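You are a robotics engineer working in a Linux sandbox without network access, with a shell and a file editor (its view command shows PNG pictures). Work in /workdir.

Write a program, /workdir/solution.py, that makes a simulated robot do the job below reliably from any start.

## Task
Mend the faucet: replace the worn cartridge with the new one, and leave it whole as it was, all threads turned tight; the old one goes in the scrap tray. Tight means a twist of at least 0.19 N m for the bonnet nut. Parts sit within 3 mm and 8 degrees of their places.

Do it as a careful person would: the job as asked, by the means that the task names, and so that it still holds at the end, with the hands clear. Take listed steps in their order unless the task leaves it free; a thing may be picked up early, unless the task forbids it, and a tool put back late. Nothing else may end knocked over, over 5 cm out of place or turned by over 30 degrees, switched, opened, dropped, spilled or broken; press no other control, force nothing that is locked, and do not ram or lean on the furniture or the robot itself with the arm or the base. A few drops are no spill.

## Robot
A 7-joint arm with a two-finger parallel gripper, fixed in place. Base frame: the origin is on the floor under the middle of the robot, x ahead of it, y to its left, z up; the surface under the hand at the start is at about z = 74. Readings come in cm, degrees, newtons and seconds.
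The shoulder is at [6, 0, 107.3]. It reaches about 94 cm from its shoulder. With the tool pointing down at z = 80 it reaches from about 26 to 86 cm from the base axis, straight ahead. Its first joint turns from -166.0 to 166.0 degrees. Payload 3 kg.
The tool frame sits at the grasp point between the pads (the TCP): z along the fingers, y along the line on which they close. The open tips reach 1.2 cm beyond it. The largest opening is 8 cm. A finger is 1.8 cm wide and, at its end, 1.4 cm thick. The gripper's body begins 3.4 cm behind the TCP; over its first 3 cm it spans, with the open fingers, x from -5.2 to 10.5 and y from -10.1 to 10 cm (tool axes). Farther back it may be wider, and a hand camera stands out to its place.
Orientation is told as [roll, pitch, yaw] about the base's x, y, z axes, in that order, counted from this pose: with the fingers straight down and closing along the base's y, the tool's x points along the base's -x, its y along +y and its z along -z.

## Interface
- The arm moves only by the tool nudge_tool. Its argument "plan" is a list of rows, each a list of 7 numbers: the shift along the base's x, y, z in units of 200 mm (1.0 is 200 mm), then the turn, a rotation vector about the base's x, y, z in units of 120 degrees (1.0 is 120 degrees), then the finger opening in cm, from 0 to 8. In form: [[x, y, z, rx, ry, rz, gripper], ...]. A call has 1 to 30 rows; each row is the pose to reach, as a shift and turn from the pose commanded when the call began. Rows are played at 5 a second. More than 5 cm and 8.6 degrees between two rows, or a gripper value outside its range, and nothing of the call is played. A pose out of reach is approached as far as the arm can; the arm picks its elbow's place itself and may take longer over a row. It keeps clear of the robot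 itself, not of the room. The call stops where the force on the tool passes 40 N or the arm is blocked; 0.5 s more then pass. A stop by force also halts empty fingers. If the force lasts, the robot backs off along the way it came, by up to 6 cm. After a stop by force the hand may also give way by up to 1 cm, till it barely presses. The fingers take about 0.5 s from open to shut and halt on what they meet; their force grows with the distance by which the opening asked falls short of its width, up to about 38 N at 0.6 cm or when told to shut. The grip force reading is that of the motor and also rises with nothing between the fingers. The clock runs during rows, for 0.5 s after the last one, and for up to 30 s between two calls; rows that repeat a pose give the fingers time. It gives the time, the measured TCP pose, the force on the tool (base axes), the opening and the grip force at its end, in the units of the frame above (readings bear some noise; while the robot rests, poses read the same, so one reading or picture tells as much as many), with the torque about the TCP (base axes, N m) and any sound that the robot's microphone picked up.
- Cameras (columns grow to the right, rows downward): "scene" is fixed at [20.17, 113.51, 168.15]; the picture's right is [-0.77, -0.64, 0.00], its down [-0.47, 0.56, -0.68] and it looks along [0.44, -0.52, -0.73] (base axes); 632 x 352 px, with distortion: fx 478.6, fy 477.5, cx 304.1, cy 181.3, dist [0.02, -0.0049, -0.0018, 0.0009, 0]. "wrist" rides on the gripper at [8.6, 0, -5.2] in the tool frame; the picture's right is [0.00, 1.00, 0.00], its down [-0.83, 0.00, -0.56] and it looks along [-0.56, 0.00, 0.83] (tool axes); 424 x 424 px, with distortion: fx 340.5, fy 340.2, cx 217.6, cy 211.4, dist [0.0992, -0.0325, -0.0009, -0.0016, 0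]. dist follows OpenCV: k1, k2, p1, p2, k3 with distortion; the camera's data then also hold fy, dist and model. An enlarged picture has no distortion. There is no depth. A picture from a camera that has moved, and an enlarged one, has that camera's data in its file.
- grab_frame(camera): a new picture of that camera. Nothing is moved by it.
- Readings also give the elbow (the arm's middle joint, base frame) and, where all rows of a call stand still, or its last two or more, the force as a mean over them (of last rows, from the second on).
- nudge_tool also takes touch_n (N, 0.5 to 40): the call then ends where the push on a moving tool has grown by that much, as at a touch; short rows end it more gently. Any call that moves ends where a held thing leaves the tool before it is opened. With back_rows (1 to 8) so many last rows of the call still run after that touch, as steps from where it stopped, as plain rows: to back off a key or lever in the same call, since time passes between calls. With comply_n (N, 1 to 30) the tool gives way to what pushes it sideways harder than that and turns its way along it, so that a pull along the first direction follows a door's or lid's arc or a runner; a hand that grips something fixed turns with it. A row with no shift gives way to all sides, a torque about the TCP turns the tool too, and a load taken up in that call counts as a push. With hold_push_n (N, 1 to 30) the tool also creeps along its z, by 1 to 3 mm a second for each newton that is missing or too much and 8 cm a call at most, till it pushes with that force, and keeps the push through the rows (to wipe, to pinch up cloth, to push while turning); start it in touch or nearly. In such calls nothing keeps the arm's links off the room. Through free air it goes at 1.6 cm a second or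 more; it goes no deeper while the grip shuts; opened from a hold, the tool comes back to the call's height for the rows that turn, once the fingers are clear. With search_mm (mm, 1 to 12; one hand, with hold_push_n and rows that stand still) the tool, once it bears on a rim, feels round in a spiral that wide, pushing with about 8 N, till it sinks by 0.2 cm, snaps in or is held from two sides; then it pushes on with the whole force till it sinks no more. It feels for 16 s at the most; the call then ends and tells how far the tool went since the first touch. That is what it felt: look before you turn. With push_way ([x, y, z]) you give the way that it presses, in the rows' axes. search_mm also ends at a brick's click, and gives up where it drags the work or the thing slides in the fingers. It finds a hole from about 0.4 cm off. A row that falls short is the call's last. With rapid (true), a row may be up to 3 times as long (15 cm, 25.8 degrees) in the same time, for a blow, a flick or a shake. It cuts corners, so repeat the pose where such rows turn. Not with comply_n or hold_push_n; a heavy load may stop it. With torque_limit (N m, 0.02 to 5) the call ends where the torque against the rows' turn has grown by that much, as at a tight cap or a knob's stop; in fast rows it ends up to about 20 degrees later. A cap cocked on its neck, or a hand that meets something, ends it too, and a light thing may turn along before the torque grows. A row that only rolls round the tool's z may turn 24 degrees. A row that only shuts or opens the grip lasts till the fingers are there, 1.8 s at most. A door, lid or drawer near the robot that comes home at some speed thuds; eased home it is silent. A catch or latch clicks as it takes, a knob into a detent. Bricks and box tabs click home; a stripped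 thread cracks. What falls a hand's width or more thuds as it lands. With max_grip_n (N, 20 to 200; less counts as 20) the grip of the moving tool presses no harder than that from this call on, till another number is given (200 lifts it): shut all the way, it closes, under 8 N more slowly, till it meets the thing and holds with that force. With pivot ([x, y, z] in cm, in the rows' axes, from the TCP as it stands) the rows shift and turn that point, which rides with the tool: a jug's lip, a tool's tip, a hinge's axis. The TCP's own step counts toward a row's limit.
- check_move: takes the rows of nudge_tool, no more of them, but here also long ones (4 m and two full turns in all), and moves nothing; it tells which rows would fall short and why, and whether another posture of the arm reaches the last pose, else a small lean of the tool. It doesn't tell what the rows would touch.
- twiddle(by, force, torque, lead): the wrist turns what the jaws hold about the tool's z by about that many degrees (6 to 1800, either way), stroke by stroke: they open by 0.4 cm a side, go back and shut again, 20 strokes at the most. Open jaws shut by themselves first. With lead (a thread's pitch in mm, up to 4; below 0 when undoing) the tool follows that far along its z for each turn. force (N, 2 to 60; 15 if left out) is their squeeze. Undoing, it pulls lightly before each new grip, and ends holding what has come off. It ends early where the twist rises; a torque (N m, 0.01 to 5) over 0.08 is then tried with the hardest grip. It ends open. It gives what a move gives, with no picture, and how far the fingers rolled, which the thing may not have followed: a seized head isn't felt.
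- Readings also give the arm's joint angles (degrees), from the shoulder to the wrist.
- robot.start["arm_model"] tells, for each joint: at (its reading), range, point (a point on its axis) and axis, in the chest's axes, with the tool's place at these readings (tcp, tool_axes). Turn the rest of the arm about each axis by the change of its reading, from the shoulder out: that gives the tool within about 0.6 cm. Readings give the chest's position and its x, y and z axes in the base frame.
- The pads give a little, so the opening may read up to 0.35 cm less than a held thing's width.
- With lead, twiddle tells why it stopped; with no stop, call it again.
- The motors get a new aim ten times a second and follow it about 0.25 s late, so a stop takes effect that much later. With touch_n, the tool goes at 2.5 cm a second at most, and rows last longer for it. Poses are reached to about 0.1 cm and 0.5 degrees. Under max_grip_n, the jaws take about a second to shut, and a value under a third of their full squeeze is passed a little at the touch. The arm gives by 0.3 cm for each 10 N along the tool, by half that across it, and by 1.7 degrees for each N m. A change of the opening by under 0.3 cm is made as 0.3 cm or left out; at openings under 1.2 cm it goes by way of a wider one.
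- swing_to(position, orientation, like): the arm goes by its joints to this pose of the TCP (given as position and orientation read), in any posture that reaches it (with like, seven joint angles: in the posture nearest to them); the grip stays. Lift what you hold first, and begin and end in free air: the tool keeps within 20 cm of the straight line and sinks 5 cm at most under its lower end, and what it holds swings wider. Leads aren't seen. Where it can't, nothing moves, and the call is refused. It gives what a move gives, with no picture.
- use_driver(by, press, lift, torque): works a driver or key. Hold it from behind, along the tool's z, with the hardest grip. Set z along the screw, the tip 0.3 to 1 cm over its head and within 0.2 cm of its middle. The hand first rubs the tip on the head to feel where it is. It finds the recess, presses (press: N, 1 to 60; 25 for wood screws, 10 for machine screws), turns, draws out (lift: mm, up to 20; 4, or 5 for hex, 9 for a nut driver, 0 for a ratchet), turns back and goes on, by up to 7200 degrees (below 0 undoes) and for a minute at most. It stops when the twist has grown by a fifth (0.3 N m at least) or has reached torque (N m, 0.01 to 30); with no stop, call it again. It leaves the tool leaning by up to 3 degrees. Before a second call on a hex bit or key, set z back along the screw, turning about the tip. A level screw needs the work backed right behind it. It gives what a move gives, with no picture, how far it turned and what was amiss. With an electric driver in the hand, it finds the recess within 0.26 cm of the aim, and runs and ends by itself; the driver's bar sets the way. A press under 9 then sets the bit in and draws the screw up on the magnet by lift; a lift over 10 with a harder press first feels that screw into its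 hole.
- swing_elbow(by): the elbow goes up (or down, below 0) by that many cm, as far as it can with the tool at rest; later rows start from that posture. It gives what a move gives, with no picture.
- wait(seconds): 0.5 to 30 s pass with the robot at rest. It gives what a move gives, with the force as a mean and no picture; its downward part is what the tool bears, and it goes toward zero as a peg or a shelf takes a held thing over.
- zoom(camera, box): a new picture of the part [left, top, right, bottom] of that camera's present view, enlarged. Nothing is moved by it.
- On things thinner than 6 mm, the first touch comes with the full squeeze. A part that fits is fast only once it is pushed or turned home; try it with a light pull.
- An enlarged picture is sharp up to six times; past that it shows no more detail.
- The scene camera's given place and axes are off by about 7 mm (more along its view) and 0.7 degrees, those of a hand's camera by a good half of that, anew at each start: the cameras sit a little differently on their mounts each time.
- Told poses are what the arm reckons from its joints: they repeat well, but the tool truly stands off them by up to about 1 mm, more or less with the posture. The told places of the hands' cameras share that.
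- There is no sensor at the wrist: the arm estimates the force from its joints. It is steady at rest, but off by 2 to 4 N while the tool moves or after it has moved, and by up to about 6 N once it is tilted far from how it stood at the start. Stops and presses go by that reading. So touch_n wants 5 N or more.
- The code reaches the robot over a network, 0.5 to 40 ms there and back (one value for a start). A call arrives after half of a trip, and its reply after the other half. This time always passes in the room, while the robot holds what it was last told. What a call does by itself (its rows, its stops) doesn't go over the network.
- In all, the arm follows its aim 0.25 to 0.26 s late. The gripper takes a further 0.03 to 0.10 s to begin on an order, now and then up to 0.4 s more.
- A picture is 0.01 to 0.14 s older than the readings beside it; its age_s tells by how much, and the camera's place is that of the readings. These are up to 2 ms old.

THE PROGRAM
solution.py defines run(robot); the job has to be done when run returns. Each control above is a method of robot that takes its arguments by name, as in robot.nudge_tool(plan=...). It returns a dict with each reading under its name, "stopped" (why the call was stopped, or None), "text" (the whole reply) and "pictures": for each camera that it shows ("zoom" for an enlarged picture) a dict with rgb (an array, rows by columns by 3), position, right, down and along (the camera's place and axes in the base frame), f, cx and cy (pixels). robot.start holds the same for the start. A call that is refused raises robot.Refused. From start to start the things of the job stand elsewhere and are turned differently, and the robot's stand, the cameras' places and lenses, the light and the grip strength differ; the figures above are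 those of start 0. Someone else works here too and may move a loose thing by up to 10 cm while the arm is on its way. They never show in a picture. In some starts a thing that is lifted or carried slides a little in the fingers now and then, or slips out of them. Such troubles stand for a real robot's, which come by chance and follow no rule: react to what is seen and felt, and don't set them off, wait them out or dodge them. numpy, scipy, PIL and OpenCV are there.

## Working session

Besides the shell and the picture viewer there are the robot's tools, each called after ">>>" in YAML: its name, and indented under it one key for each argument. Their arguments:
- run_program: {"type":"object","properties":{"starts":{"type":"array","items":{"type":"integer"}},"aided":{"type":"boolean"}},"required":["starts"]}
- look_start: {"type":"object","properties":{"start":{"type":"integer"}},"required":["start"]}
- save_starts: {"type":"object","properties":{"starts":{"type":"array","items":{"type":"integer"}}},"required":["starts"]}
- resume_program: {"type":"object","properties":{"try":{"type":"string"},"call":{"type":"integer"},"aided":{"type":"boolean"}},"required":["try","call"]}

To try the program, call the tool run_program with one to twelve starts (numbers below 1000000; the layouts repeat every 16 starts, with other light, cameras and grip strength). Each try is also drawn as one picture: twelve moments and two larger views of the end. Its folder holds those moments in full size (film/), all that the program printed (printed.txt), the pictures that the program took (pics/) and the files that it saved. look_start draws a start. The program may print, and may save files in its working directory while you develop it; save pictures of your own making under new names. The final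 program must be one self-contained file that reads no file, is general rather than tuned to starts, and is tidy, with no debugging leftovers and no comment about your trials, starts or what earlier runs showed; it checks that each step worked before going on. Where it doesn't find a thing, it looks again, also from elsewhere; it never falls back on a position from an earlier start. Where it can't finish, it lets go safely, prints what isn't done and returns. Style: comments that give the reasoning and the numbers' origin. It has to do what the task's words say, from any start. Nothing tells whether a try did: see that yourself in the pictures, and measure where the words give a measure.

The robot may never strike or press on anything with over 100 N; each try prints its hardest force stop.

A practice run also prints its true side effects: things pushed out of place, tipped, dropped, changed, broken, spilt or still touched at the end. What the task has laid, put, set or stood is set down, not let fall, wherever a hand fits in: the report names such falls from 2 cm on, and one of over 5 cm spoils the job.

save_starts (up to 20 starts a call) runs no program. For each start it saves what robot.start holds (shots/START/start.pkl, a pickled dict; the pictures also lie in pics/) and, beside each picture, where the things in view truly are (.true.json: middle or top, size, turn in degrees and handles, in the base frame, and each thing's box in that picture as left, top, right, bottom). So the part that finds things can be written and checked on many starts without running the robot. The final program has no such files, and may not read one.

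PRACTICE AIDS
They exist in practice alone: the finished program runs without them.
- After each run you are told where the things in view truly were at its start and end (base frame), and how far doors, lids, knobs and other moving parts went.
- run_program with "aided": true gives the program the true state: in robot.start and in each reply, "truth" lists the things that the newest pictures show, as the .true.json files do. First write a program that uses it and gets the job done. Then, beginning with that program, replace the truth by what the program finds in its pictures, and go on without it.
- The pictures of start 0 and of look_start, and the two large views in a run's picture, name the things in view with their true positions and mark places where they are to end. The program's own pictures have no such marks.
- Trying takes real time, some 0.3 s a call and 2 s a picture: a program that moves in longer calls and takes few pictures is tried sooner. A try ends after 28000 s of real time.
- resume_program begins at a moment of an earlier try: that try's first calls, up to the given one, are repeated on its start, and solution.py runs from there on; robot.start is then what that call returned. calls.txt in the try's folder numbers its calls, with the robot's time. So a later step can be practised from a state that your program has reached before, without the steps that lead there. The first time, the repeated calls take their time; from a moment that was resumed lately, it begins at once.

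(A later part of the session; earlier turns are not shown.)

>>> run_program:
  starts: [70,71,72,73,74,75,76,77,78,79,80,81]
  aided: true

```text
start 70: the program ran to its end; ended at 530 s after 325 calls; force stops 0; side effects: none; picture: runs/034_start70/film.png
truly, at the start (base frame, cm): new cartridge middle [12.8, 78.9, 78.1], turned 106.0 degrees; faucet handle middle [0.0, 66.4, 93.2], turned 0.0 degrees; trim dome middle [0.0, 70.0, 88.7], turned 0.0 degrees; scrap tray top [33.0, 71.0, 74.4], turned 0.0 degrees
truly, at the end (base frame, cm): new cartridge middle [0.0, 70.0, 89.8], turned -180.0 degrees; pressure ring middle [0.0, 70.1, 89.5], turned -11.0 degrees; limit ring middle [9.2, 48.7, 74.4], turned 48.0 degrees; faucet handle middle [16.1, 60.3, 75.3], turned 0.0 degrees; bonnet nut middle [-3.6, 59.5, 76.4], turned -30.0 degrees; trim dome middle [-15.8, 60.1, 77.2], turned -1.0 degrees; worn cartridge middle [32.9, 71.2, 78.5], turned 1.0 degrees; scrap tray top [33.0, 71.0, 74.4], turned 0.0 degrees
the dome slipped out of the fingers; trying again
the limit ring slipped out of the fingers; trying again
the bonnet nut slipped out of the fingers; trying again
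the bonnet nut slipped out of the fingers; trying again
the hand cannot get at the bonnet nut. Not done: fit the bonnet nut; fit the limit ring; fit the dome; fit the handle; check the tray

start 71: the program ran to its end; ended at 1258 s after 787 calls; force stops 0; side effects: none; picture: runs/034_start71/film.png
truly, at the start (base frame, cm): new cartridge middle [54.3, 23.0, 78.1], turned -60.0 degrees; faucet handle middle [61.4, 40.0, 93.2], turned -90.0 degrees; trim dome middle [65.0, 40.0, 88.7], turned -90.0 degrees; scrap tray top [66.0, 7.0, 74.4], turned -90.0 degrees
truly, at the end (base frame, cm): new cartridge middle [65.0, 40.0, 89.8], turned -92.0 degrees; pressure ring middle [65.0, 40.0, 89.5], turned -94.0 degrees; limit ring middle [31.9, 46.0, 74.4], turned -90.0 degrees; faucet handle middle [42.3, 54.0, 75.3], turned -90.0 degrees; bonnet nut middle [65.0, 40.0, 88.0], turned -173.0 degrees; trim dome middle [40.0, 30.0, 77.2], turned -90.0 degrees; worn cartridge middle [66.0, 7.0, 78.5], turned -90.0 degrees; scrap tray top [66.0, 7.0, 74.4], turned -90.0 degrees
the bonnet nut does not get tight; trying again
the bonnet nut does not get tight; trying again
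the bonnet nut does not get tight; trying again
the bonnet nut does not get tight; trying again
the bonnet nut does not get tight; trying again
the bonnet nut does not get tight; trying again
the bonnet nut does not get tight; trying again
the bonnet nut does not get tight; trying again
the bonnet nut does not get tight; trying again
the bonnet nut does not get tight; trying again
the bonnet nut does not get tight; trying again
the bonnet nut did not get to its place. Not done: fit the bonnet nut; fit the limit ring; fit the dome; fit the handle; check the tray

start 72: the program ran to its end; ended at 1284 s after 830 calls; force stops 0; side effects: none; picture: runs/034_start72/film.png
truly, at the start (base frame, cm): new cartridge middle [61.1, 48.6, 78.1], turned -154.0 degrees; faucet handle middle [46.9, 54.0, 93.2], turned -45.0 degrees; trim dome middle [49.5, 56.6, 88.7], turned -45.0 degrees; scrap tray top [73.5, 33.9, 74.4], turned -45.0 degrees
truly, at the end (base frame, cm): new cartridge middle [49.5, 56.6, 89.8], turned -46.0 degrees; pressure ring middle [49.5, 56.6, 89.5], turned -46.0 degrees; limit ring middle [26.0, 43.9, 74.4], turned -45.0 degrees; faucet handle middle [31.4, 61.3, 75.3], turned -45.0 degrees; bonnet nut middle [49.5, 56.6, 88.0], turned -103.0 degrees; trim dome middle [52.1, 35.9, 77.2], turned -45.0 degrees; worn cartridge middle [73.5, 34.0, 78.5], turned -45.0 degrees; scrap tray top [73.5, 33.9, 74.4], turned -45.0 degrees
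the bonnet nut does not get tight; trying again
the bonnet nut does not get tight; trying again
the bonnet nut does not get tight; trying again
the bonnet nut does not get tight; trying again
the bonnet nut does not get tight; trying again
the bonnet nut does not get tight; trying again
the bonnet nut does not get tight; trying again
the bonnet nut does not get tight; trying again
the bonnet nut does not get tight; trying again
the bonnet nut does not get tight; trying again
the bonnet nut does not get tight; trying again
the bonnet nut did not get to its place. Not done: fit the bonnet nut; fit the limit ring; fit the dome; fit the handle; check the tray

start 73: the program ran to its end; ended at 826 s after 458 calls; force stops 0; side effects: none; picture: runs/034_start73/film.png
truly, at the start (base frame, cm): new cartridge middle [68.5, 32.4, 78.1], turned 165.0 degrees; faucet handle middle [61.4, 45.0, 93.2], turned -90.0 degrees; trim dome middle [65.0, 45.0, 88.7], turned -90.0 degrees; scrap tray top [66.0, 12.0, 74.4], turned -90.0 degrees
truly, at the end (base frame, cm): new cartridge middle [68.5, 32.4, 78.1], turned 165.0 degrees; pressure ring middle [32.1, 28.7, 74.4], turned -114.0 degrees; limit ring middle [37.8, 42.0, 74.4], turned -90.0 degrees; faucet handle middle [48.3, 28.0, 75.3], turned -90.0 degrees; bonnet nut middle [50.0, 16.0, 76.4], turned -177.0 degrees; trim dome middle [44.0, 58.1, 77.2], turned -90.0 degrees; scrap tray top [66.0, 12.0, 74.4], turned -90.0 degrees
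the arm was stopped on its way; trying again
the worn cartridge slipped out of the fingers; trying again
the worn cartridge was not found. Not done: put the worn cartridge in the tray; fit the new cartridge; fit the pressure ring; fit the bonnet nut; fit the limit ring; fit the dome; fit the handle; check the tray

start 74: the program ran to its end; ended at 1281 s after 779 calls; force stops 0; side effects: none; picture: runs/034_start74/film.png
truly, at the start (base frame, cm): new cartridge middle [82.6, 31.4, 78.1], turned -119.0 degrees; faucet handle middle [66.4, 45.0, 93.2], turned -90.0 degrees; trim dome middle [70.0, 45.0, 88.7], turned -90.0 degrees; scrap tray top [71.0, 12.0, 74.4], turned -90.0 degrees; scrap tray middle [71.0, 12.0, 75.5], turned -90.0 degrees
truly, at the end (base frame, cm): new cartridge middle [70.0, 45.0, 89.8], turned -91.0 degrees; pressure ring middle [70.0, 45.0, 89.5], turned -89.0 degrees; limit ring middle [46.0, 33.9, 74.4], turned -90.0 degrees; faucet handle middle [58.3, 28.0, 75.3], turned -90.0 degrees; bonnet nut middle [70.0, 45.0, 88.0], turned -174.0 degrees; trim dome middle [46.0, 56.0, 77.2], turned -90.0 degrees; worn cartridge middle [71.1, 12.0, 78.5], turned -89.0 degrees; scrap tray top [71.0, 12.0, 74.4], turned -90.0 degrees
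the bonnet nut does not get tight; trying again
the bonnet nut does not get tight; trying again
the bonnet nut does not get tight; trying again
the bonnet nut does not get tight; trying again
the bonnet nut does not get tight; trying again
the bonnet nut does not get tight; trying again
the bonnet nut does not get tight; trying again
the bonnet nut does not get tight; trying again
the bonnet nut does not get tight; trying again
the bonnet nut does not get tight; trying again
the bonnet nut does not get tight; trying again
the bonnet nut did not get to its place. Not done: fit the bonnet nut; fit the limit ring; fit the dome; fit the handle; check the tray

start 75: the program ran to its end; ended at 1579 s after 916 calls; force stops 0; side effects: none; picture: runs/034_start75/film.png
truly, at the start (base frame, cm): new cartridge middle [58.2, 40.5, 78.1], turned 43.0 degrees; faucet handle middle [61.4, 45.0, 93.2], turned -90.0 degrees; trim dome middle [65.0, 45.0, 88.7], turned -90.0 degrees; scrap tray top [66.0, 12.0, 74.4], turned -90.0 degrees
truly, at the end (base frame, cm): new cartridge middle [65.0, 45.0, 89.8], turned -92.0 degrees; pressure ring middle [65.1, 45.0, 89.5], turned -91.0 degrees; limit ring middle [40.0, 36.0, 74.4], turned -90.0 degrees; faucet handle middle [48.2, 25.9, 75.3], turned -90.0 degrees; bonnet nut middle [65.0, 45.0, 88.0], turned -176.0 degrees; trim dome middle [44.0, 58.0, 77.2], turned -89.0 degrees; worn cartridge middle [66.1, 11.9, 78.5], turned -91.0 degrees; scrap tray top [66.0, 12.0, 74.4], turned -90.0 degrees
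the bonnet nut does not get tight; trying again
the bonnet nut does not get tight; trying again
the bonnet nut does not get tight; trying again
the bonnet nut does not get tight; trying again
the bonnet nut does not get tight; trying again
the bonnet nut does not get tight; trying again
the bonnet nut does not get tight; trying again
the bonnet nut does not get tight; trying again
the bonnet nut does not get tight; trying again
the bonnet nut does not get tight; trying again
the bonnet nut does not get tight; trying again
the bonnet nut did not get to its place. Not done: fit the bonnet nut; fit the limit ring; fit the dome; fit the handle; check the tray

start 76: the program ran to its end; ended at 1311 s after 798 calls; force stops 0; side effects: none; picture: runs/034_start76/film.png
truly, at the start (base frame, cm): new cartridge middle [74.6, 26.3, 78.1], turned 135.0 degrees; faucet handle middle [66.4, 40.0, 93.2], turned -90.0 degrees; trim dome middle [70.0, 40.0, 88.7], turned -90.0 degrees; scrap tray top [71.0, 7.0, 74.4], turned -90.0 degrees
truly, at the end (base frame, cm): new cartridge middle [70.0, 40.0, 89.8], turned 89.0 degrees; pressure ring middle [70.0, 40.0, 89.5], turned -102.0 degrees; limit ring middle [43.6, 32.0, 74.4], turned -84.0 degrees; faucet handle middle [54.2, 23.9, 75.3], turned -89.0 degrees; bonnet nut middle [70.0, 40.0, 88.0], turned -171.0 degrees; trim dome middle [50.0, 54.1, 77.2], turned -90.0 degrees; worn cartridge middle [71.0, 6.9, 78.5], turned -91.0 degrees; scrap tray top [71.0, 7.0, 74.4], turned -90.0 degrees
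the handle slipped out of the fingers; trying again
the bonnet nut does not get tight; trying again
the bonnet nut does not get tight; trying again
the bonnet nut does not get tight; trying again
the bonnet nut does not get tight; trying again
the bonnet nut does not get tight; trying again
the bonnet nut does not get tight; trying again
the bonnet nut does not get tight; trying again
the bonnet nut does not get tight; trying again
the bonnet nut does not get tight; trying again
the bonnet nut does not get tight; trying again
the bonnet nut does not get tight; trying again
the bonnet nut did not get to its place. Not done: fit the bonnet nut; fit the limit ring; fit the dome; fit the handle; check the tray

start 77: the program ran to its end; ended at 1323 s after 816 calls; force stops 0; side effects: none; picture: runs/034_start77/film.png
truly, at the start (base frame, cm): new cartridge middle [71.6, 21.1, 78.1], turned 133.0 degrees; faucet handle middle [66.4, 40.0, 93.2], turned -90.0 degrees; trim dome middle [70.0, 40.0, 88.7], turned -90.0 degrees; scrap tray top [71.0, 7.0, 74.4], turned -90.0 degrees
truly, at the end (base frame, cm): new cartridge middle [70.0, 40.0, 89.8], turned 90.0 degrees; pressure ring middle [70.1, 40.0, 89.5], turned -90.0 degrees; limit ring middle [41.9, 38.1, 74.4], turned -90.0 degrees; faucet handle middle [52.3, 24.1, 75.3], turned -90.0 degrees; bonnet nut middle [70.0, 40.0, 88.0], turned -169.0 degrees; trim dome middle [49.9, 53.1, 77.2], turned -90.0 degrees; worn cartridge middle [71.0, 7.0, 78.5], turned -97.0 degrees; scrap tray top [71.0, 7.0, 74.4], turned -90.0 degrees
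the bonnet nut does not get tight; trying again
the bonnet nut does not get tight; trying again
the bonnet nut does not get tight; trying again
the bonnet nut does not get tight; trying again
the bonnet nut does not get tight; trying again
the bonnet nut does not get tight; trying again
the bonnet nut does not get tight; trying again
the bonnet nut does not get tight; trying again
the bonnet nut does not get tight; trying again
the bonnet nut does not get tight; trying again
the bonnet nut does not get tight; trying again
the bonnet nut did not get to its place. Not done: fit the bonnet nut; fit the limit ring; fit the dome; fit the handle; check the tray

start 78: the program ran to its end; ended at 1245 s after 778 calls; force stops 0; side effects: none; picture: runs/034_start78/film.png
truly, at the start (base frame, cm): new cartridge middle [25.6, 68.9, 78.1], turned 52.0 degrees; faucet handle middle [10.0, 66.4, 93.2], turned 0.0 degrees; trim dome middle [10.0, 70.0, 88.7], turned 0.0 degrees
truly, at the end (base frame, cm): new cartridge middle [10.0, 70.0, 89.8], turned 1.0 degrees; pressure ring middle [10.0, 70.0, 89.5], turned -17.0 degrees; limit ring middle [-2.0, 47.8, 74.4], turned 14.0 degrees; faucet handle middle [-6.0, 62.2, 75.3], turned 0.0 degrees; bonnet nut middle [10.0, 70.0, 88.0], turned -47.0 degrees; trim dome middle [26.0, 51.9, 77.2], turned 0.0 degrees; worn cartridge middle [37.5, 67.8, 78.5], turned 0.0 degrees; scrap tray top [37.5, 67.7, 74.4], turned 77.0 degrees
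the limit ring slipped out of the fingers; trying again
the bonnet nut does not get tight; trying again
the bonnet nut does not get tight; trying again
the bonnet nut does not get tight; trying again
the bonnet nut does not get tight; trying again
the bonnet nut does not get tight; trying again
the bonnet nut does not get tight; trying again
the bonnet nut does not get tight; trying again
the bonnet nut does not get tight; trying again
the bonnet nut does not get tight; trying again
the bonnet nut does not get tight; trying again
the bonnet nut does not get tight; trying again
the bonnet nut did not get to its place. Not done: fit the bonnet nut; fit the limit ring; fit the dome; fit the handle; check the tray

start 79: the program ran to its end; ended at 1318 s after 810 calls; force stops 0; side effects: none; picture: runs/034_start79/film.png
truly, at the start (base frame, cm): new cartridge middle [75.4, 34.4, 78.1], turned 74.0 degrees; faucet handle middle [61.4, 45.0, 93.2], turned -90.0 degrees; trim dome middle [65.0, 45.0, 88.7], turned -90.0 degrees; scrap tray top [61.4, 25.2, 74.4], turned -99.0 degrees
truly, at the end (base frame, cm): new cartridge middle [65.0, 45.0, 89.8], turned 89.0 degrees; pressure ring middle [65.0, 45.0, 89.5], turned -91.0 degrees; limit ring middle [37.9, 42.1, 74.4], turned -90.0 degrees; faucet handle middle [42.4, 30.1, 75.3], turned -90.0 degrees; bonnet nut middle [65.0, 45.0, 88.0], turned -178.0 degrees; trim dome middle [44.0, 58.0, 77.2], turned -90.0 degrees; worn cartridge middle [61.4, 25.2, 78.5], turned -91.0 degrees; scrap tray top [61.4, 25.2, 74.4], turned -99.0 degrees; scrap tray middle [61.4, 25.2, 75.5], turned -99.0 degrees
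the bonnet nut does not get tight; trying again
the bonnet nut does not get tight; trying again
the bonnet nut does not get tight; trying again
the bonnet nut does not get tight; trying again
the bonnet nut does not get tight; trying again
the bonnet nut does not get tight; trying again
the bonnet nut does not get tight; trying again
the bonnet nut does not get tight; trying again
the bonnet nut does not get tight; trying again
the bonnet nut does not get tight; trying again
the bonnet nut does not get tight; trying again
the bonnet nut did not get to its place. Not done: fit the bonnet nut; fit the limit ring; fit the dome; fit the handle; check the tray

start 80: the program ran to its end; ended at 1282 s after 797 calls; force stops 0; side effects: none; picture: runs/034_start80/film.png
truly, at the start (base frame, cm): new cartridge middle [73.1, 33.8, 78.1], turned 94.0 degrees; faucet handle middle [61.4, 50.0, 93.2], turned -90.0 degrees; trim dome middle [65.0, 50.0, 88.7], turned -90.0 degrees; scrap tray top [53.7, 34.6, 74.4], turned 100.0 degrees; scrap tray middle [53.7, 34.6, 75.5], turned 100.0 degrees
truly, at the end (base frame, cm): new cartridge middle [65.0, 50.0, 89.8], turned 90.0 degrees; pressure ring middle [65.0, 49.9, 89.5], turned -86.0 degrees; limit ring middle [65.8, 20.0, 74.4], turned -90.0 degrees; faucet handle middle [36.1, 59.9, 75.3], turned -90.0 degrees; bonnet nut middle [65.0, 50.0, 88.0], turned 180.0 degrees; trim dome middle [37.8, 46.9, 77.2], turned -89.0 degrees; worn cartridge middle [53.7, 34.5, 78.5], turned -90.0 degrees; scrap tray top [53.7, 34.6, 74.4], turned 100.0 degrees; scrap tray middle [53.7, 34.6, 75.5], turned 100.0 degrees
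the pressure ring slipped out of the fingers; trying again
the bonnet nut does not get tight; trying again
the bonnet nut does not get tight; trying again
the bonnet nut does not get tight; trying again
the bonnet nut does not get tight; trying again
the bonnet nut does not get tight; trying again
the bonnet nut does not get tight; trying again
the bonnet nut does not get tight; trying again
the bonnet nut does not get tight; trying again
the bonnet nut does not get tight; trying again
the bonnet nut does not get tight; trying again
the bonnet nut does not get tight; trying again
the bonnet nut did not get to its place. Not done: fit the bonnet nut; fit the limit ring; fit the dome; fit the handle; check the tray

start 81: the program ran to its end; ended at 1219 s after 768 calls; force stops 0; side effects: none; picture: runs/034_start81/film.png
truly, at the start (base frame, cm): new cartridge middle [29.7, 50.8, 78.1], turned 50.0 degrees; faucet handle middle [20.0, 66.4, 93.2], turned 0.0 degrees; trim dome middle [20.0, 70.0, 88.7], turned 0.0 degrees; scrap tray top [35.9, 64.0, 74.4], turned -2.0 degrees; scrap tray middle [35.9, 64.0, 75.5], turned -2.0 degrees
truly, at the end (base frame, cm): new cartridge middle [20.0, 70.0, 89.8], turned 0.0 degrees; pressure ring middle [19.9, 70.0, 89.5], turned 0.0 degrees; limit ring middle [10.1, 45.9, 74.4], turned 0.0 degrees; faucet handle middle [4.0, 58.3, 75.3], turned 0.0 degrees; bonnet nut middle [20.0, 70.0, 88.0], turned -40.0 degrees; trim dome middle [-4.9, 68.0, 77.2], turned 0.0 degrees; worn cartridge middle [35.8, 64.0, 78.5], turned 0.0 degrees; scrap tray top [35.9, 64.0, 74.4], turned -2.0 degrees
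the bonnet nut does not get tight; trying again
the bonnet nut does not get tight; trying again
the bonnet nut does not get tight; trying again
the bonnet nut does not get tight; trying again
the bonnet nut does not get tight; trying again
the bonnet nut does not get tight; trying again
the bonnet nut does not get tight; trying again
the bonnet nut does not get tight; trying again
the bonnet nut does not get tight; trying again
the bonnet nut does not get tight; trying again
the bonnet nut does not get tight; trying again
the bonnet nut did not get to its place. Not done: fit the bonnet nut; fit the limit ring; fit the dome; fit the handle; check the tray
```

```bash
cd /workdir; for r in 71 76; do grep "tighten\|release_twist" runs/034_start$r/log.txt | grep -v "^[0-9]* \(arc\|grip\)<grip_nut\|^[0-9]* follow<arc\|follow<line<tighten" | sed 's/<fasten.*one//; s/ e \[[^]]*\]//; s/ J \[[^]]*\]//' | cut -c1-230 | sed -n 12,30p; done; grep -h "torque_limit" runs/034*/log.txt | awk -F'STOP' '{print substr($2,1,40)}' | sort | uniq -c
```

```text
   # release_twist -0.05
312 roll<tighten  t 551.2 p [64.99, 40.0, 90.66] o [0.1, -0.1, 44.0] F [1.1, 1.3, 3.5] Tz -0.09 w 4.71 18.4  
313 roll<tighten  t 553.8 p [64.98, 40.04, 90.63] o [0.1, -0.2, -36.1] F [0.8, 0.7, 3.3] Tz -0.04 w 4.69 18.8  
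314 grip<release_twist<g<tighten  t 555.1 p [64.93, 40.03, 90.5] o [0.0, -0.2, -35.8] F [1.4, 1.6, 0.7] Tz -0.1 w 6.99 0.0  
   # release_twist 0.06
320 roll<tighten  t 571.3 p [64.98, 39.98, 90.49] o [0.0, -0.2, 44.4] F [2.0, 0.6, 0.8] Tz 0.07 w 4.71 17.9  
321 roll<tighten  t 573.8 p [65.03, 39.98, 90.49] o [0.0, -0.2, -35.6] F [-0.5, -1.8, 2.7] Tz 0.34 w 4.73 20.5  
322 grip<release_twist<g<tighten  t 575.1 p [65.03, 39.99, 90.49] o [0.0, -0.3, -35.7] F [-0.1, 0.7, 2.4] Tz -0.01 w 7.01 0.0  
   # release_twist 0.35
326 roll<tighten {'torque_limit': 0.38} t 582.6 p [65.0, 39.98, 90.61] o [0.0, 0.2, 93.3] F [2.4, -0.4, 0.3] Tz -0.32 w 4.71 38.7 STOP stopped in row 2: the torque grew by the amount asked; the commanded pose i 
327 grip<release_twist<g<tighten  t 584.0 p [65.0, 39.98, 90.6] o [0.0, 0.2, 93.8] F [2.4, -0.9, 0.2] Tz -0.08 w 7.01 0.0  
   # release_twist -0.24
331 roll<tighten {'torque_limit': 0.38} t 588.2 p [65.0, 39.98, 90.61] o [0.0, 0.2, 92.5] F [3.5, 0.3, -0.4] Tz -0.26 w 4.71 38.3 STOP stopped in row 3: the torque grew by the amount asked; the commanded pose i 
332 grip<release_twist<g<tighten  t 589.5 p [65.0, 39.98, 90.61] o [0.0, 0.2, 93.0] F [3.8, 0.4, -0.5] Tz -0.08 w 7.01 0.0  
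   # release_twist -0.18
336 roll<tighten {'torque_limit': 0.38} t 593.6 p [65.0, 39.99, 90.62] o [0.0, 0.2, 93.5] F [3.3, 1.1, 0.0] Tz -0.35 w 4.71 37.8 STOP stopped in row 2: the torque grew by the amount asked; the commanded pose i 
337 grip<release_twist<g<tighten  t 594.9 p [65.0, 39.98, 90.61] o [0.0, 0.2, 94.0] F [2.8, 0.6, 0.1] Tz -0.14 w 7.01 0.0  
   # release_twist -0.21
341 roll<tighten {'torque_limit': 0.38} t 599.1 p [65.0, 39.99, 90.61] o [0.0, 0.2, 93.2] F [1.6, 1.1, 0.2] Tz -0.38 w 4.71 38.0 STOP stopped in row 3: the torque grew by the amount asked; the commanded pose i 
   # release_twist 0.06
323 roll<tighten  t 569.2 p [70.01, 40.02, 90.64] o [-0.1, -0.2, 41.7] F [-1.3, 0.6, 2.5] Tz 0.06 w 4.66 18.1  
324 roll<tighten  t 571.7 p [70.02, 39.98, 90.6] o [0.0, 0.0, -38.6] F [-0.9, 0.3, 2.0] Tz 0.0 w 4.66 18.0  
325 grip<release_twist<g<tighten  t 573.0 p [70.0, 39.99, 90.53] o [0.0, 0.0, -38.1] F [-0.9, 0.0, 1.2] Tz -0.04 w 6.97 0.1  
   # release_twist 0.04
331 roll<tighten  t 589.4 p [69.99, 40.01, 90.52] o [-0.1, -0.2, 42.2] F [-0.8, -0.3, 1.8] Tz 0.38 w 4.72 18.5  
332 roll<tighten  t 591.9 p [70.01, 39.98, 90.52] o [0.0, -0.1, -38.0] F [-0.3, -0.5, 1.9] Tz 0.17 w 4.73 19.2  
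333 grip<release_twist<g<tighten  t 593.3 p [70.01, 39.98, 90.52] o [0.0, -0.1, -38.4] F [-0.8, 0.9, 1.9] Tz -0.09 w 7.04 0.1  
   # release_twist 0.26
337 roll<tighten {'torque_limit': 0.38} t 601.0 p [69.97, 40.01, 90.6] o [0.0, -0.2, 89.6] F [-0.6, 0.1, -1.8] Tz -0.33 w 4.66 29.8 STOP stopped in row 3: the torque grew by the amount asked; the commanded pose i 
338 grip<release_twist<g<tighten  t 602.3 p [69.97, 40.01, 90.6] o [0.0, -0.2, 90.1] F [0.0, 0.2, -1.9] Tz -0.05 w 6.97 0.1  
   # release_twist -0.28
342 roll<tighten {'torque_limit': 0.38} t 607.3 p [69.98, 40.04, 90.6] o [0.0, -0.1, 86.9] F [-0.5, 1.2, -1.9] Tz -0.19 w 4.64 29.8 STOP stopped in row 5: the torque grew by the amount asked; the commanded pose i 
343 grip<release_twist<g<tighten  t 608.6 p [69.98, 40.04, 90.6] o [0.0, -0.1, 87.4] F [-1.3, 1.2, -0.5] Tz -0.01 w 7.04 0.0  
   # release_twist -0.18
347 roll<tighten {'torque_limit': 0.38} t 612.9 p [69.98, 39.98, 90.6] o [0.0, -0.1, 90.2] F [-0.2, 0.2, -0.5] Tz -0.28 w 4.66 30.5 STOP stopped in row 3: the torque grew by the amount asked; the commanded pose i 
348 grip<release_twist<g<tighten  t 614.2 p [69.97, 39.98, 90.6] o [0.0, -0.1, 90.7] F [-0.8, 0.6, -0.1] Tz 0.06 w 6.97 0.1  
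   # release_twist -0.34
352 roll<tighten {'torque_limit': 0.38} t 618.5 p [69.97, 39.98, 90.6] o [0.0, -0.2, 89.7] F [-1.2, 0.4, -2.2] Tz -0.21 w 4.66 30.7 STOP stopped in row 3: the torque grew by the amount asked; the commanded pose i 
     17 
      1  stopped in row 15: the torque grew by t
    200  stopped in row 2: the torque grew by th
    361  stopped in row 3: the torque grew by th
     21  stopped in row 4: the torque grew by th
     24  stopped in row 5: the torque grew by th
      2  stopped in row 6: the torque grew by th
      4  stopped in row 7: the torque grew by th
     30  stopped in row 8: the torque grew by th
```

```bash
cd /workdir; awk '/def tighten/{f=1} /def press_dome/{f=0} f' runs/026_start48/solution.py; for r in runs/02[46]*; do echo -n "${r: -11}: "; grep "# release_twist" $r/log.txt | awk '{printf "%s ", $3}'; echo; done; grep "tighten" runs/026_start52/log.txt | tail -12 | sed 's/<fasten.*one//; s/ e \[[^]]*\]//' | cut -c1-170; grep -h "torque_limit" runs/034_start71/log.txt | head -1 | cut -c150-; grep "T bonnet" runs/034_start71/log.txt | tail -8
```

```text
    def tighten(self):
        """Runs the nut down with a light grip, which slips at about 0.2 N m, then pulls it tight."""
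        arm = self.arm
        for stroke in range(10):
            self.grip_nut(170, max(0.4 - 0.1 * stroke, 0), 20)
            self.check(arm.line(arm.aim[0] - 0.08 * UP) and arm.roll(-240, -0.1))
            if self.release_twist() > 0.12:
                break
        # The twist rises to 0.4 N m, as the nut was found, within 24 degrees. A reading of it is
        # good to 0.05, so two strokes have to agree.
        twists = []
        for _ in range(6):
            self.grip_nut(60, 0, 200)
            self.check(arm.roll(-30, step=3))
            twists.append(self.release_twist())
            if len(twists) > 1 and min(twists[-2:]) > 0.25:
                print(f'the bonnet nut holds {np.mean(twists[-2:]):.2f} N m')
                return self.rise(5)
        self.rise(5)
        raise Again('the bonnet nut does not get tight')

024_start49: 
024_start50: 
024_start51: 
024_start52: 
024_start53: 
024_start54: 
024_start55: 
024_start56: 
024_start57: 
024_start58: 
024_start59: 
024_start60: 
026_start48: -0.01 0.00 0.04 0.04 0.27 0.73 0.92 
026_start49: -0.01 0.09 0.06 -0.02 0.13 0.49 0.42 
026_start50: 
026_start52: 0.00 0.01 0.05 -0.02 0.10 0.14 0.43 0.49 
026_start53: 0.02 0.04 -0.10 -0.09 0.11 0.18 0.39 0.43 
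026_start54: 0.00 0.07 0.02 -0.02 0.13 0.53 0.49 
026_start55: -0.06 0.08 -0.02 -0.04 0.30 0.39 0.36 
026_start56: 0.03 -0.02 -0.04 -0.09 0.08 0.10 0.09 -0.01 0.04 0.05 0.54 0.68 
026_start57: -0.01 -0.08 0.00 -0.05 0.30 0.32 0.30 
026_start58: 0.12 0.09 0.03 0.02 0.18 0.43 0.48 
026_start59: 0.06 -0.04 0.07 0.03 0.20 0.28 0.52 
026_start60: 0.11 0.01 0.04 0.20 -0.02 -0.02 0.13 0.37 0.46 
327 grip<release_twist<g<tighten<fasten<bring  t 581.1 p [65.02, 44.97, 90.44] o [0.0, -0.3, -33.1] F [0.3, 0.3, 3.8] Tz 0.06 w 7.01 0.0  
328 grip<grip_nut<tighten<fasten<bring  t 582.2 p [65.02, 44.97, 90.44] o [0.0, -0.3, -33.1] F [0.4, 0.3, 3.7] Tz 0.06 w 7.01 0.1  
329 follow<arc<grip_nut<tighten<fasten<bring  t 586.4 p [65.02, 44.97, 90.56] o [0.0, 0.1, 97.2] F [2.3, 0.1, 1.7] Tz -0.09 w 7.01 0.0  
330 grip<grip_nut<tighten<fasten<bring {'max_grip_n': 200} t 587.7 p [65.02, 44.97, 90.54] o [-0.3, 0.1, 97.2] F [2.2, 0.1, 1.8] Tz -0.06 w 4.7 37.0  
331 roll<tighten<fasten<bring  t 590.2 p [65.02, 44.97, 90.52] o [0.0, -0.1, 68.0] F [3.9, 2.2, -0.7] Tz 0.32 w 4.7 37.4  
332 grip<release_twist<g<tighten<fasten<bring  t 591.5 p [65.02, 44.97, 90.52] o [0.0, -0.1, 67.0] F [3.8, 1.7, -0.1] Tz -0.11 w 7.01 0.0  
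333 grip<grip_nut<tighten<fasten<bring  t 592.6 p [65.02, 44.97, 90.52] o [0.0, -0.1, 67.0] F [3.7, 1.6, -0.3] Tz -0.12 w 7.01 0.1  
334 follow<arc<grip_nut<tighten<fasten<bring  t 594.2 p [64.98, 44.96, 90.51] o [0.0, 0.0, 97.0] F [0.1, 1.8, 2.0] Tz -0.04 w 7.01 0.2  
335 grip<grip_nut<tighten<fasten<bring {'max_grip_n': 200} t 595.5 p [65.0, 45.0, 90.53] o [0.0, 0.0, 97.2] F [0.3, 1.5, 1.9] Tz -0.07 w 4.7 36.9  
336 roll<tighten<fasten<bring  t 598.0 p [65.01, 44.98, 90.55] o [0.0, 0.0, 68.0] F [2.3, 0.6, 0.8] Tz 0.37 w 4.7 37.2  
337 grip<release_twist<g<tighten<fasten<bring  t 599.3 p [65.01, 44.98, 90.56] o [0.0, 0.0, 67.0] F [2.7, 0.9, 0.2] Tz -0.12 w 7.01 0.1  
338 follow<line<rise<tighten<fasten<bring  t 600.6 p [65.0, 44.95, 95.6] o [0.1, 0.0, 67.0] F [3.3, 0.6, 1.0] Tz -0.12 w 7.01 0.0  
z -0.32 w 4.71 38.7 J [5, 46, 39, 85, -32, 60, -42] STOP stopped in row 2: the torque grew by the amount asked; the commanded pose i 
         T bonnet nut [65.0, 40.0, 88.0] yaw -174.0 tilt 0
         T bonnet nut [65.0, 40.0, 88.0] yaw -173.0 tilt 0
         T bonnet nut [65.0, 40.0, 88.0] yaw -174.0 tilt 0
         T bonnet nut [65.0, 40.0, 88.0] yaw -173.0 tilt 0
         T bonnet nut [65.0, 40.0, 88.0] yaw -174.0 tilt 0
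         T bonnet nut [65.0, 40.0, 88.0] yaw -173.0 tilt 0
         T bonnet nut [65.0, 40.0, 88.0] yaw -174.0 tilt 0
         T bonnet nut [65.0, 40.0, 88.0] yaw -173.0 tilt 0
```

```bash
cd /workdir; n=$(grep -n "PRINT the arm was stopped" runs/034_start73/log.txt | head -1 | cut -d: -f1); sed -n "$((n-9)),$((n+22))p" runs/034_start73/log.txt | grep -v "^[0-9]* zoom" | sed 's/<bring<one//; s/follow<//; s/ J \[[^]]*\]//' | cut -c1-250; grep "T worn" runs/034_start73/log.txt | tail -3
```

```text
198 line<feel_to<pick {'touch_n': 7.0} t 345.2 p [65.09, 44.92, 90.79] o [0.0, 0.2, -0.4] e [ 0. -0.  0.] F [-0.3, -1.6, 0.1] Tz -0.08 w 4.56 0.1  
199 grip<pick {'max_grip_n': 200} t 346.5 p [65.09, 44.93, 90.8] o [-0.1, 0.2, -0.4] e [0.   0.01 0.01] F [-0.3, -1.5, -0.1] Tz -0.07 w 2.31 39.0  
         T worn cartridge [65.0, 44.9, 89.8] yaw -90.0 tilt 0
200 line<pick  t 348.2 p [65.09, 44.93, 92.29] o [-0.1, 0.2, -0.4] e [ 0.    0.01 -0.01] F [0.1, -0.7, -1.1] Tz -0.03 w 2.31 38.8  
         T worn cartridge [65.0, 44.9, 91.3] yaw -90.0 tilt 0
201 line<rise<pick  t 348.9 p [65.08, 44.93, 93.58] o [-0.1, 0.2, -0.4] e [-0.01  0.01 -0.03] F [0.4, -1.1, -0.9] Tz -0.01 w 2.41 0.1  
         T worn cartridge [65.0, 44.9, 89.8] yaw -90.0 tilt 1
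202 travel<face<locate<scrap  t 349.8 p [65.06, 44.82, 93.64] o [-0.1, 0.2, -0.4] e [ 4.55 33.87  1.63] F [1.2, -1.5, 0.0] Tz -0.09 w 0.85 38.8 STOP stopped in row 1: the held thing left the tool; the commanded pose is now t 
203 check<travel<face<locate<scrap {'seconds': 1.0} t 351.3 p [65.06, 44.82, 93.64] o [0.0, 0.2, -0.4] e  F [1.2, -1.5, -0.1] Tz -0.09 w 0.82 39.0  
   # PRINT the arm was stopped on its way; trying again
204 line<back_off  t 352.0 p [65.04, 44.82, 94.63] o [-0.1, 0.2, -0.4] e [-0.02  0.   -0.01] F [1.7, -2.2, -1.4] Tz -0.09 w 0.82 39.2  
         T worn cartridge [65.0, 44.9, 90.8] yaw -90.0 tilt 1
205 travel<face<locate<scrap  t 353.4 p [65.68, 35.95, 92.93] o [0.5, 0.2, 2.5] e [ 5.17 25.    0.92] F [-0.8, -0.6, -0.5] Tz 0.04 w 0.0 30.0 STOP stopped in row 5: the held thing left the tool; the commanded pose is now t 
         T worn cartridge [65.3, 42.7, 88.8] yaw -48.0 tilt 77
206 check<travel<face<locate<scrap {'seconds': 1.0} t 355.0 p [65.69, 35.98, 92.91] o [0.4, 0.2, 2.4] e  F [-0.9, -1.0, -0.1] Tz 0.01 w 0.0 30.0  
         T worn cartridge [65.3, 42.7, 88.8] yaw -48.0 tilt 77
   # PRINT the worn cartridge slipped out of the fingers; trying again
207 grip<back_off  t 356.3 p [65.69, 35.97, 92.91] o [0.4, 0.2, 2.4] e [ 0.01  0.02 -0.02] F [-0.9, -0.9, -0.2] Tz 0.01 w 2.21 0.0  
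208 line<back_off  t 357.6 p [65.68, 35.9, 96.94] o [0.4, 0.1, 2.4] e [-0.03 -0.04  0.03] F [1.0, -0.3, -0.6] Tz -0.02 w 2.21 0.2  
209 travel<face<locate  t 360.0 p [62.57, 34.16, 90.7] o [-0.2, 0.1, 31.0] e [ 0.   -0.03 -0.  ] F [-0.9, 0.3, -0.4] Tz 0.05 w 7.99 0.0  
         T worn cartridge [65.3, 42.7, 88.0] yaw 39.0 tilt 96
   # look_again worn cartridge 0.09 at [64.86 35.05 78.14] tilt 0.3 yaw -2.8 err [-0.44 -7.65 -9.86] tilt 96
211 travel<face<search<locate  t 362.3 p [59.71, 32.48, 92.51] o [-0.2, 0.1, 31.0] e [0.02 0.   0.03] F [0.2, 1.3, -1.4] Tz 0.15 w 7.99 0.0  
212 look<search<locate grab_frame {'camera': 'wrist'}
   # look_at worn cartridge 0.16 at [64.   36.38 75.81] tilt 91.0 yaw -92.1 err [ -1.3   -6.32 -12.19] tilt 96
   # look_at worn cartridge 0.03 at [62.64 21.77 76.43] tilt 90.9 yaw -170.1 err [ -2.66 -20.93 -11.57] tilt 96
   # look_at worn cartridge 0.10 at [64.29 33.7  75.8 ] tilt 91.0 yaw -165.2 err [ -1.01  -9.   -12.2 ] tilt 96
         T worn cartridge [65.3, 42.7, 88.8] yaw -48.0 tilt 77
         T worn cartridge [65.3, 42.7, 88.0] yaw 39.0 tilt 96
         T worn cartridge [34.3, 7.1, 75.8] yaw -56.0 tilt 90
```

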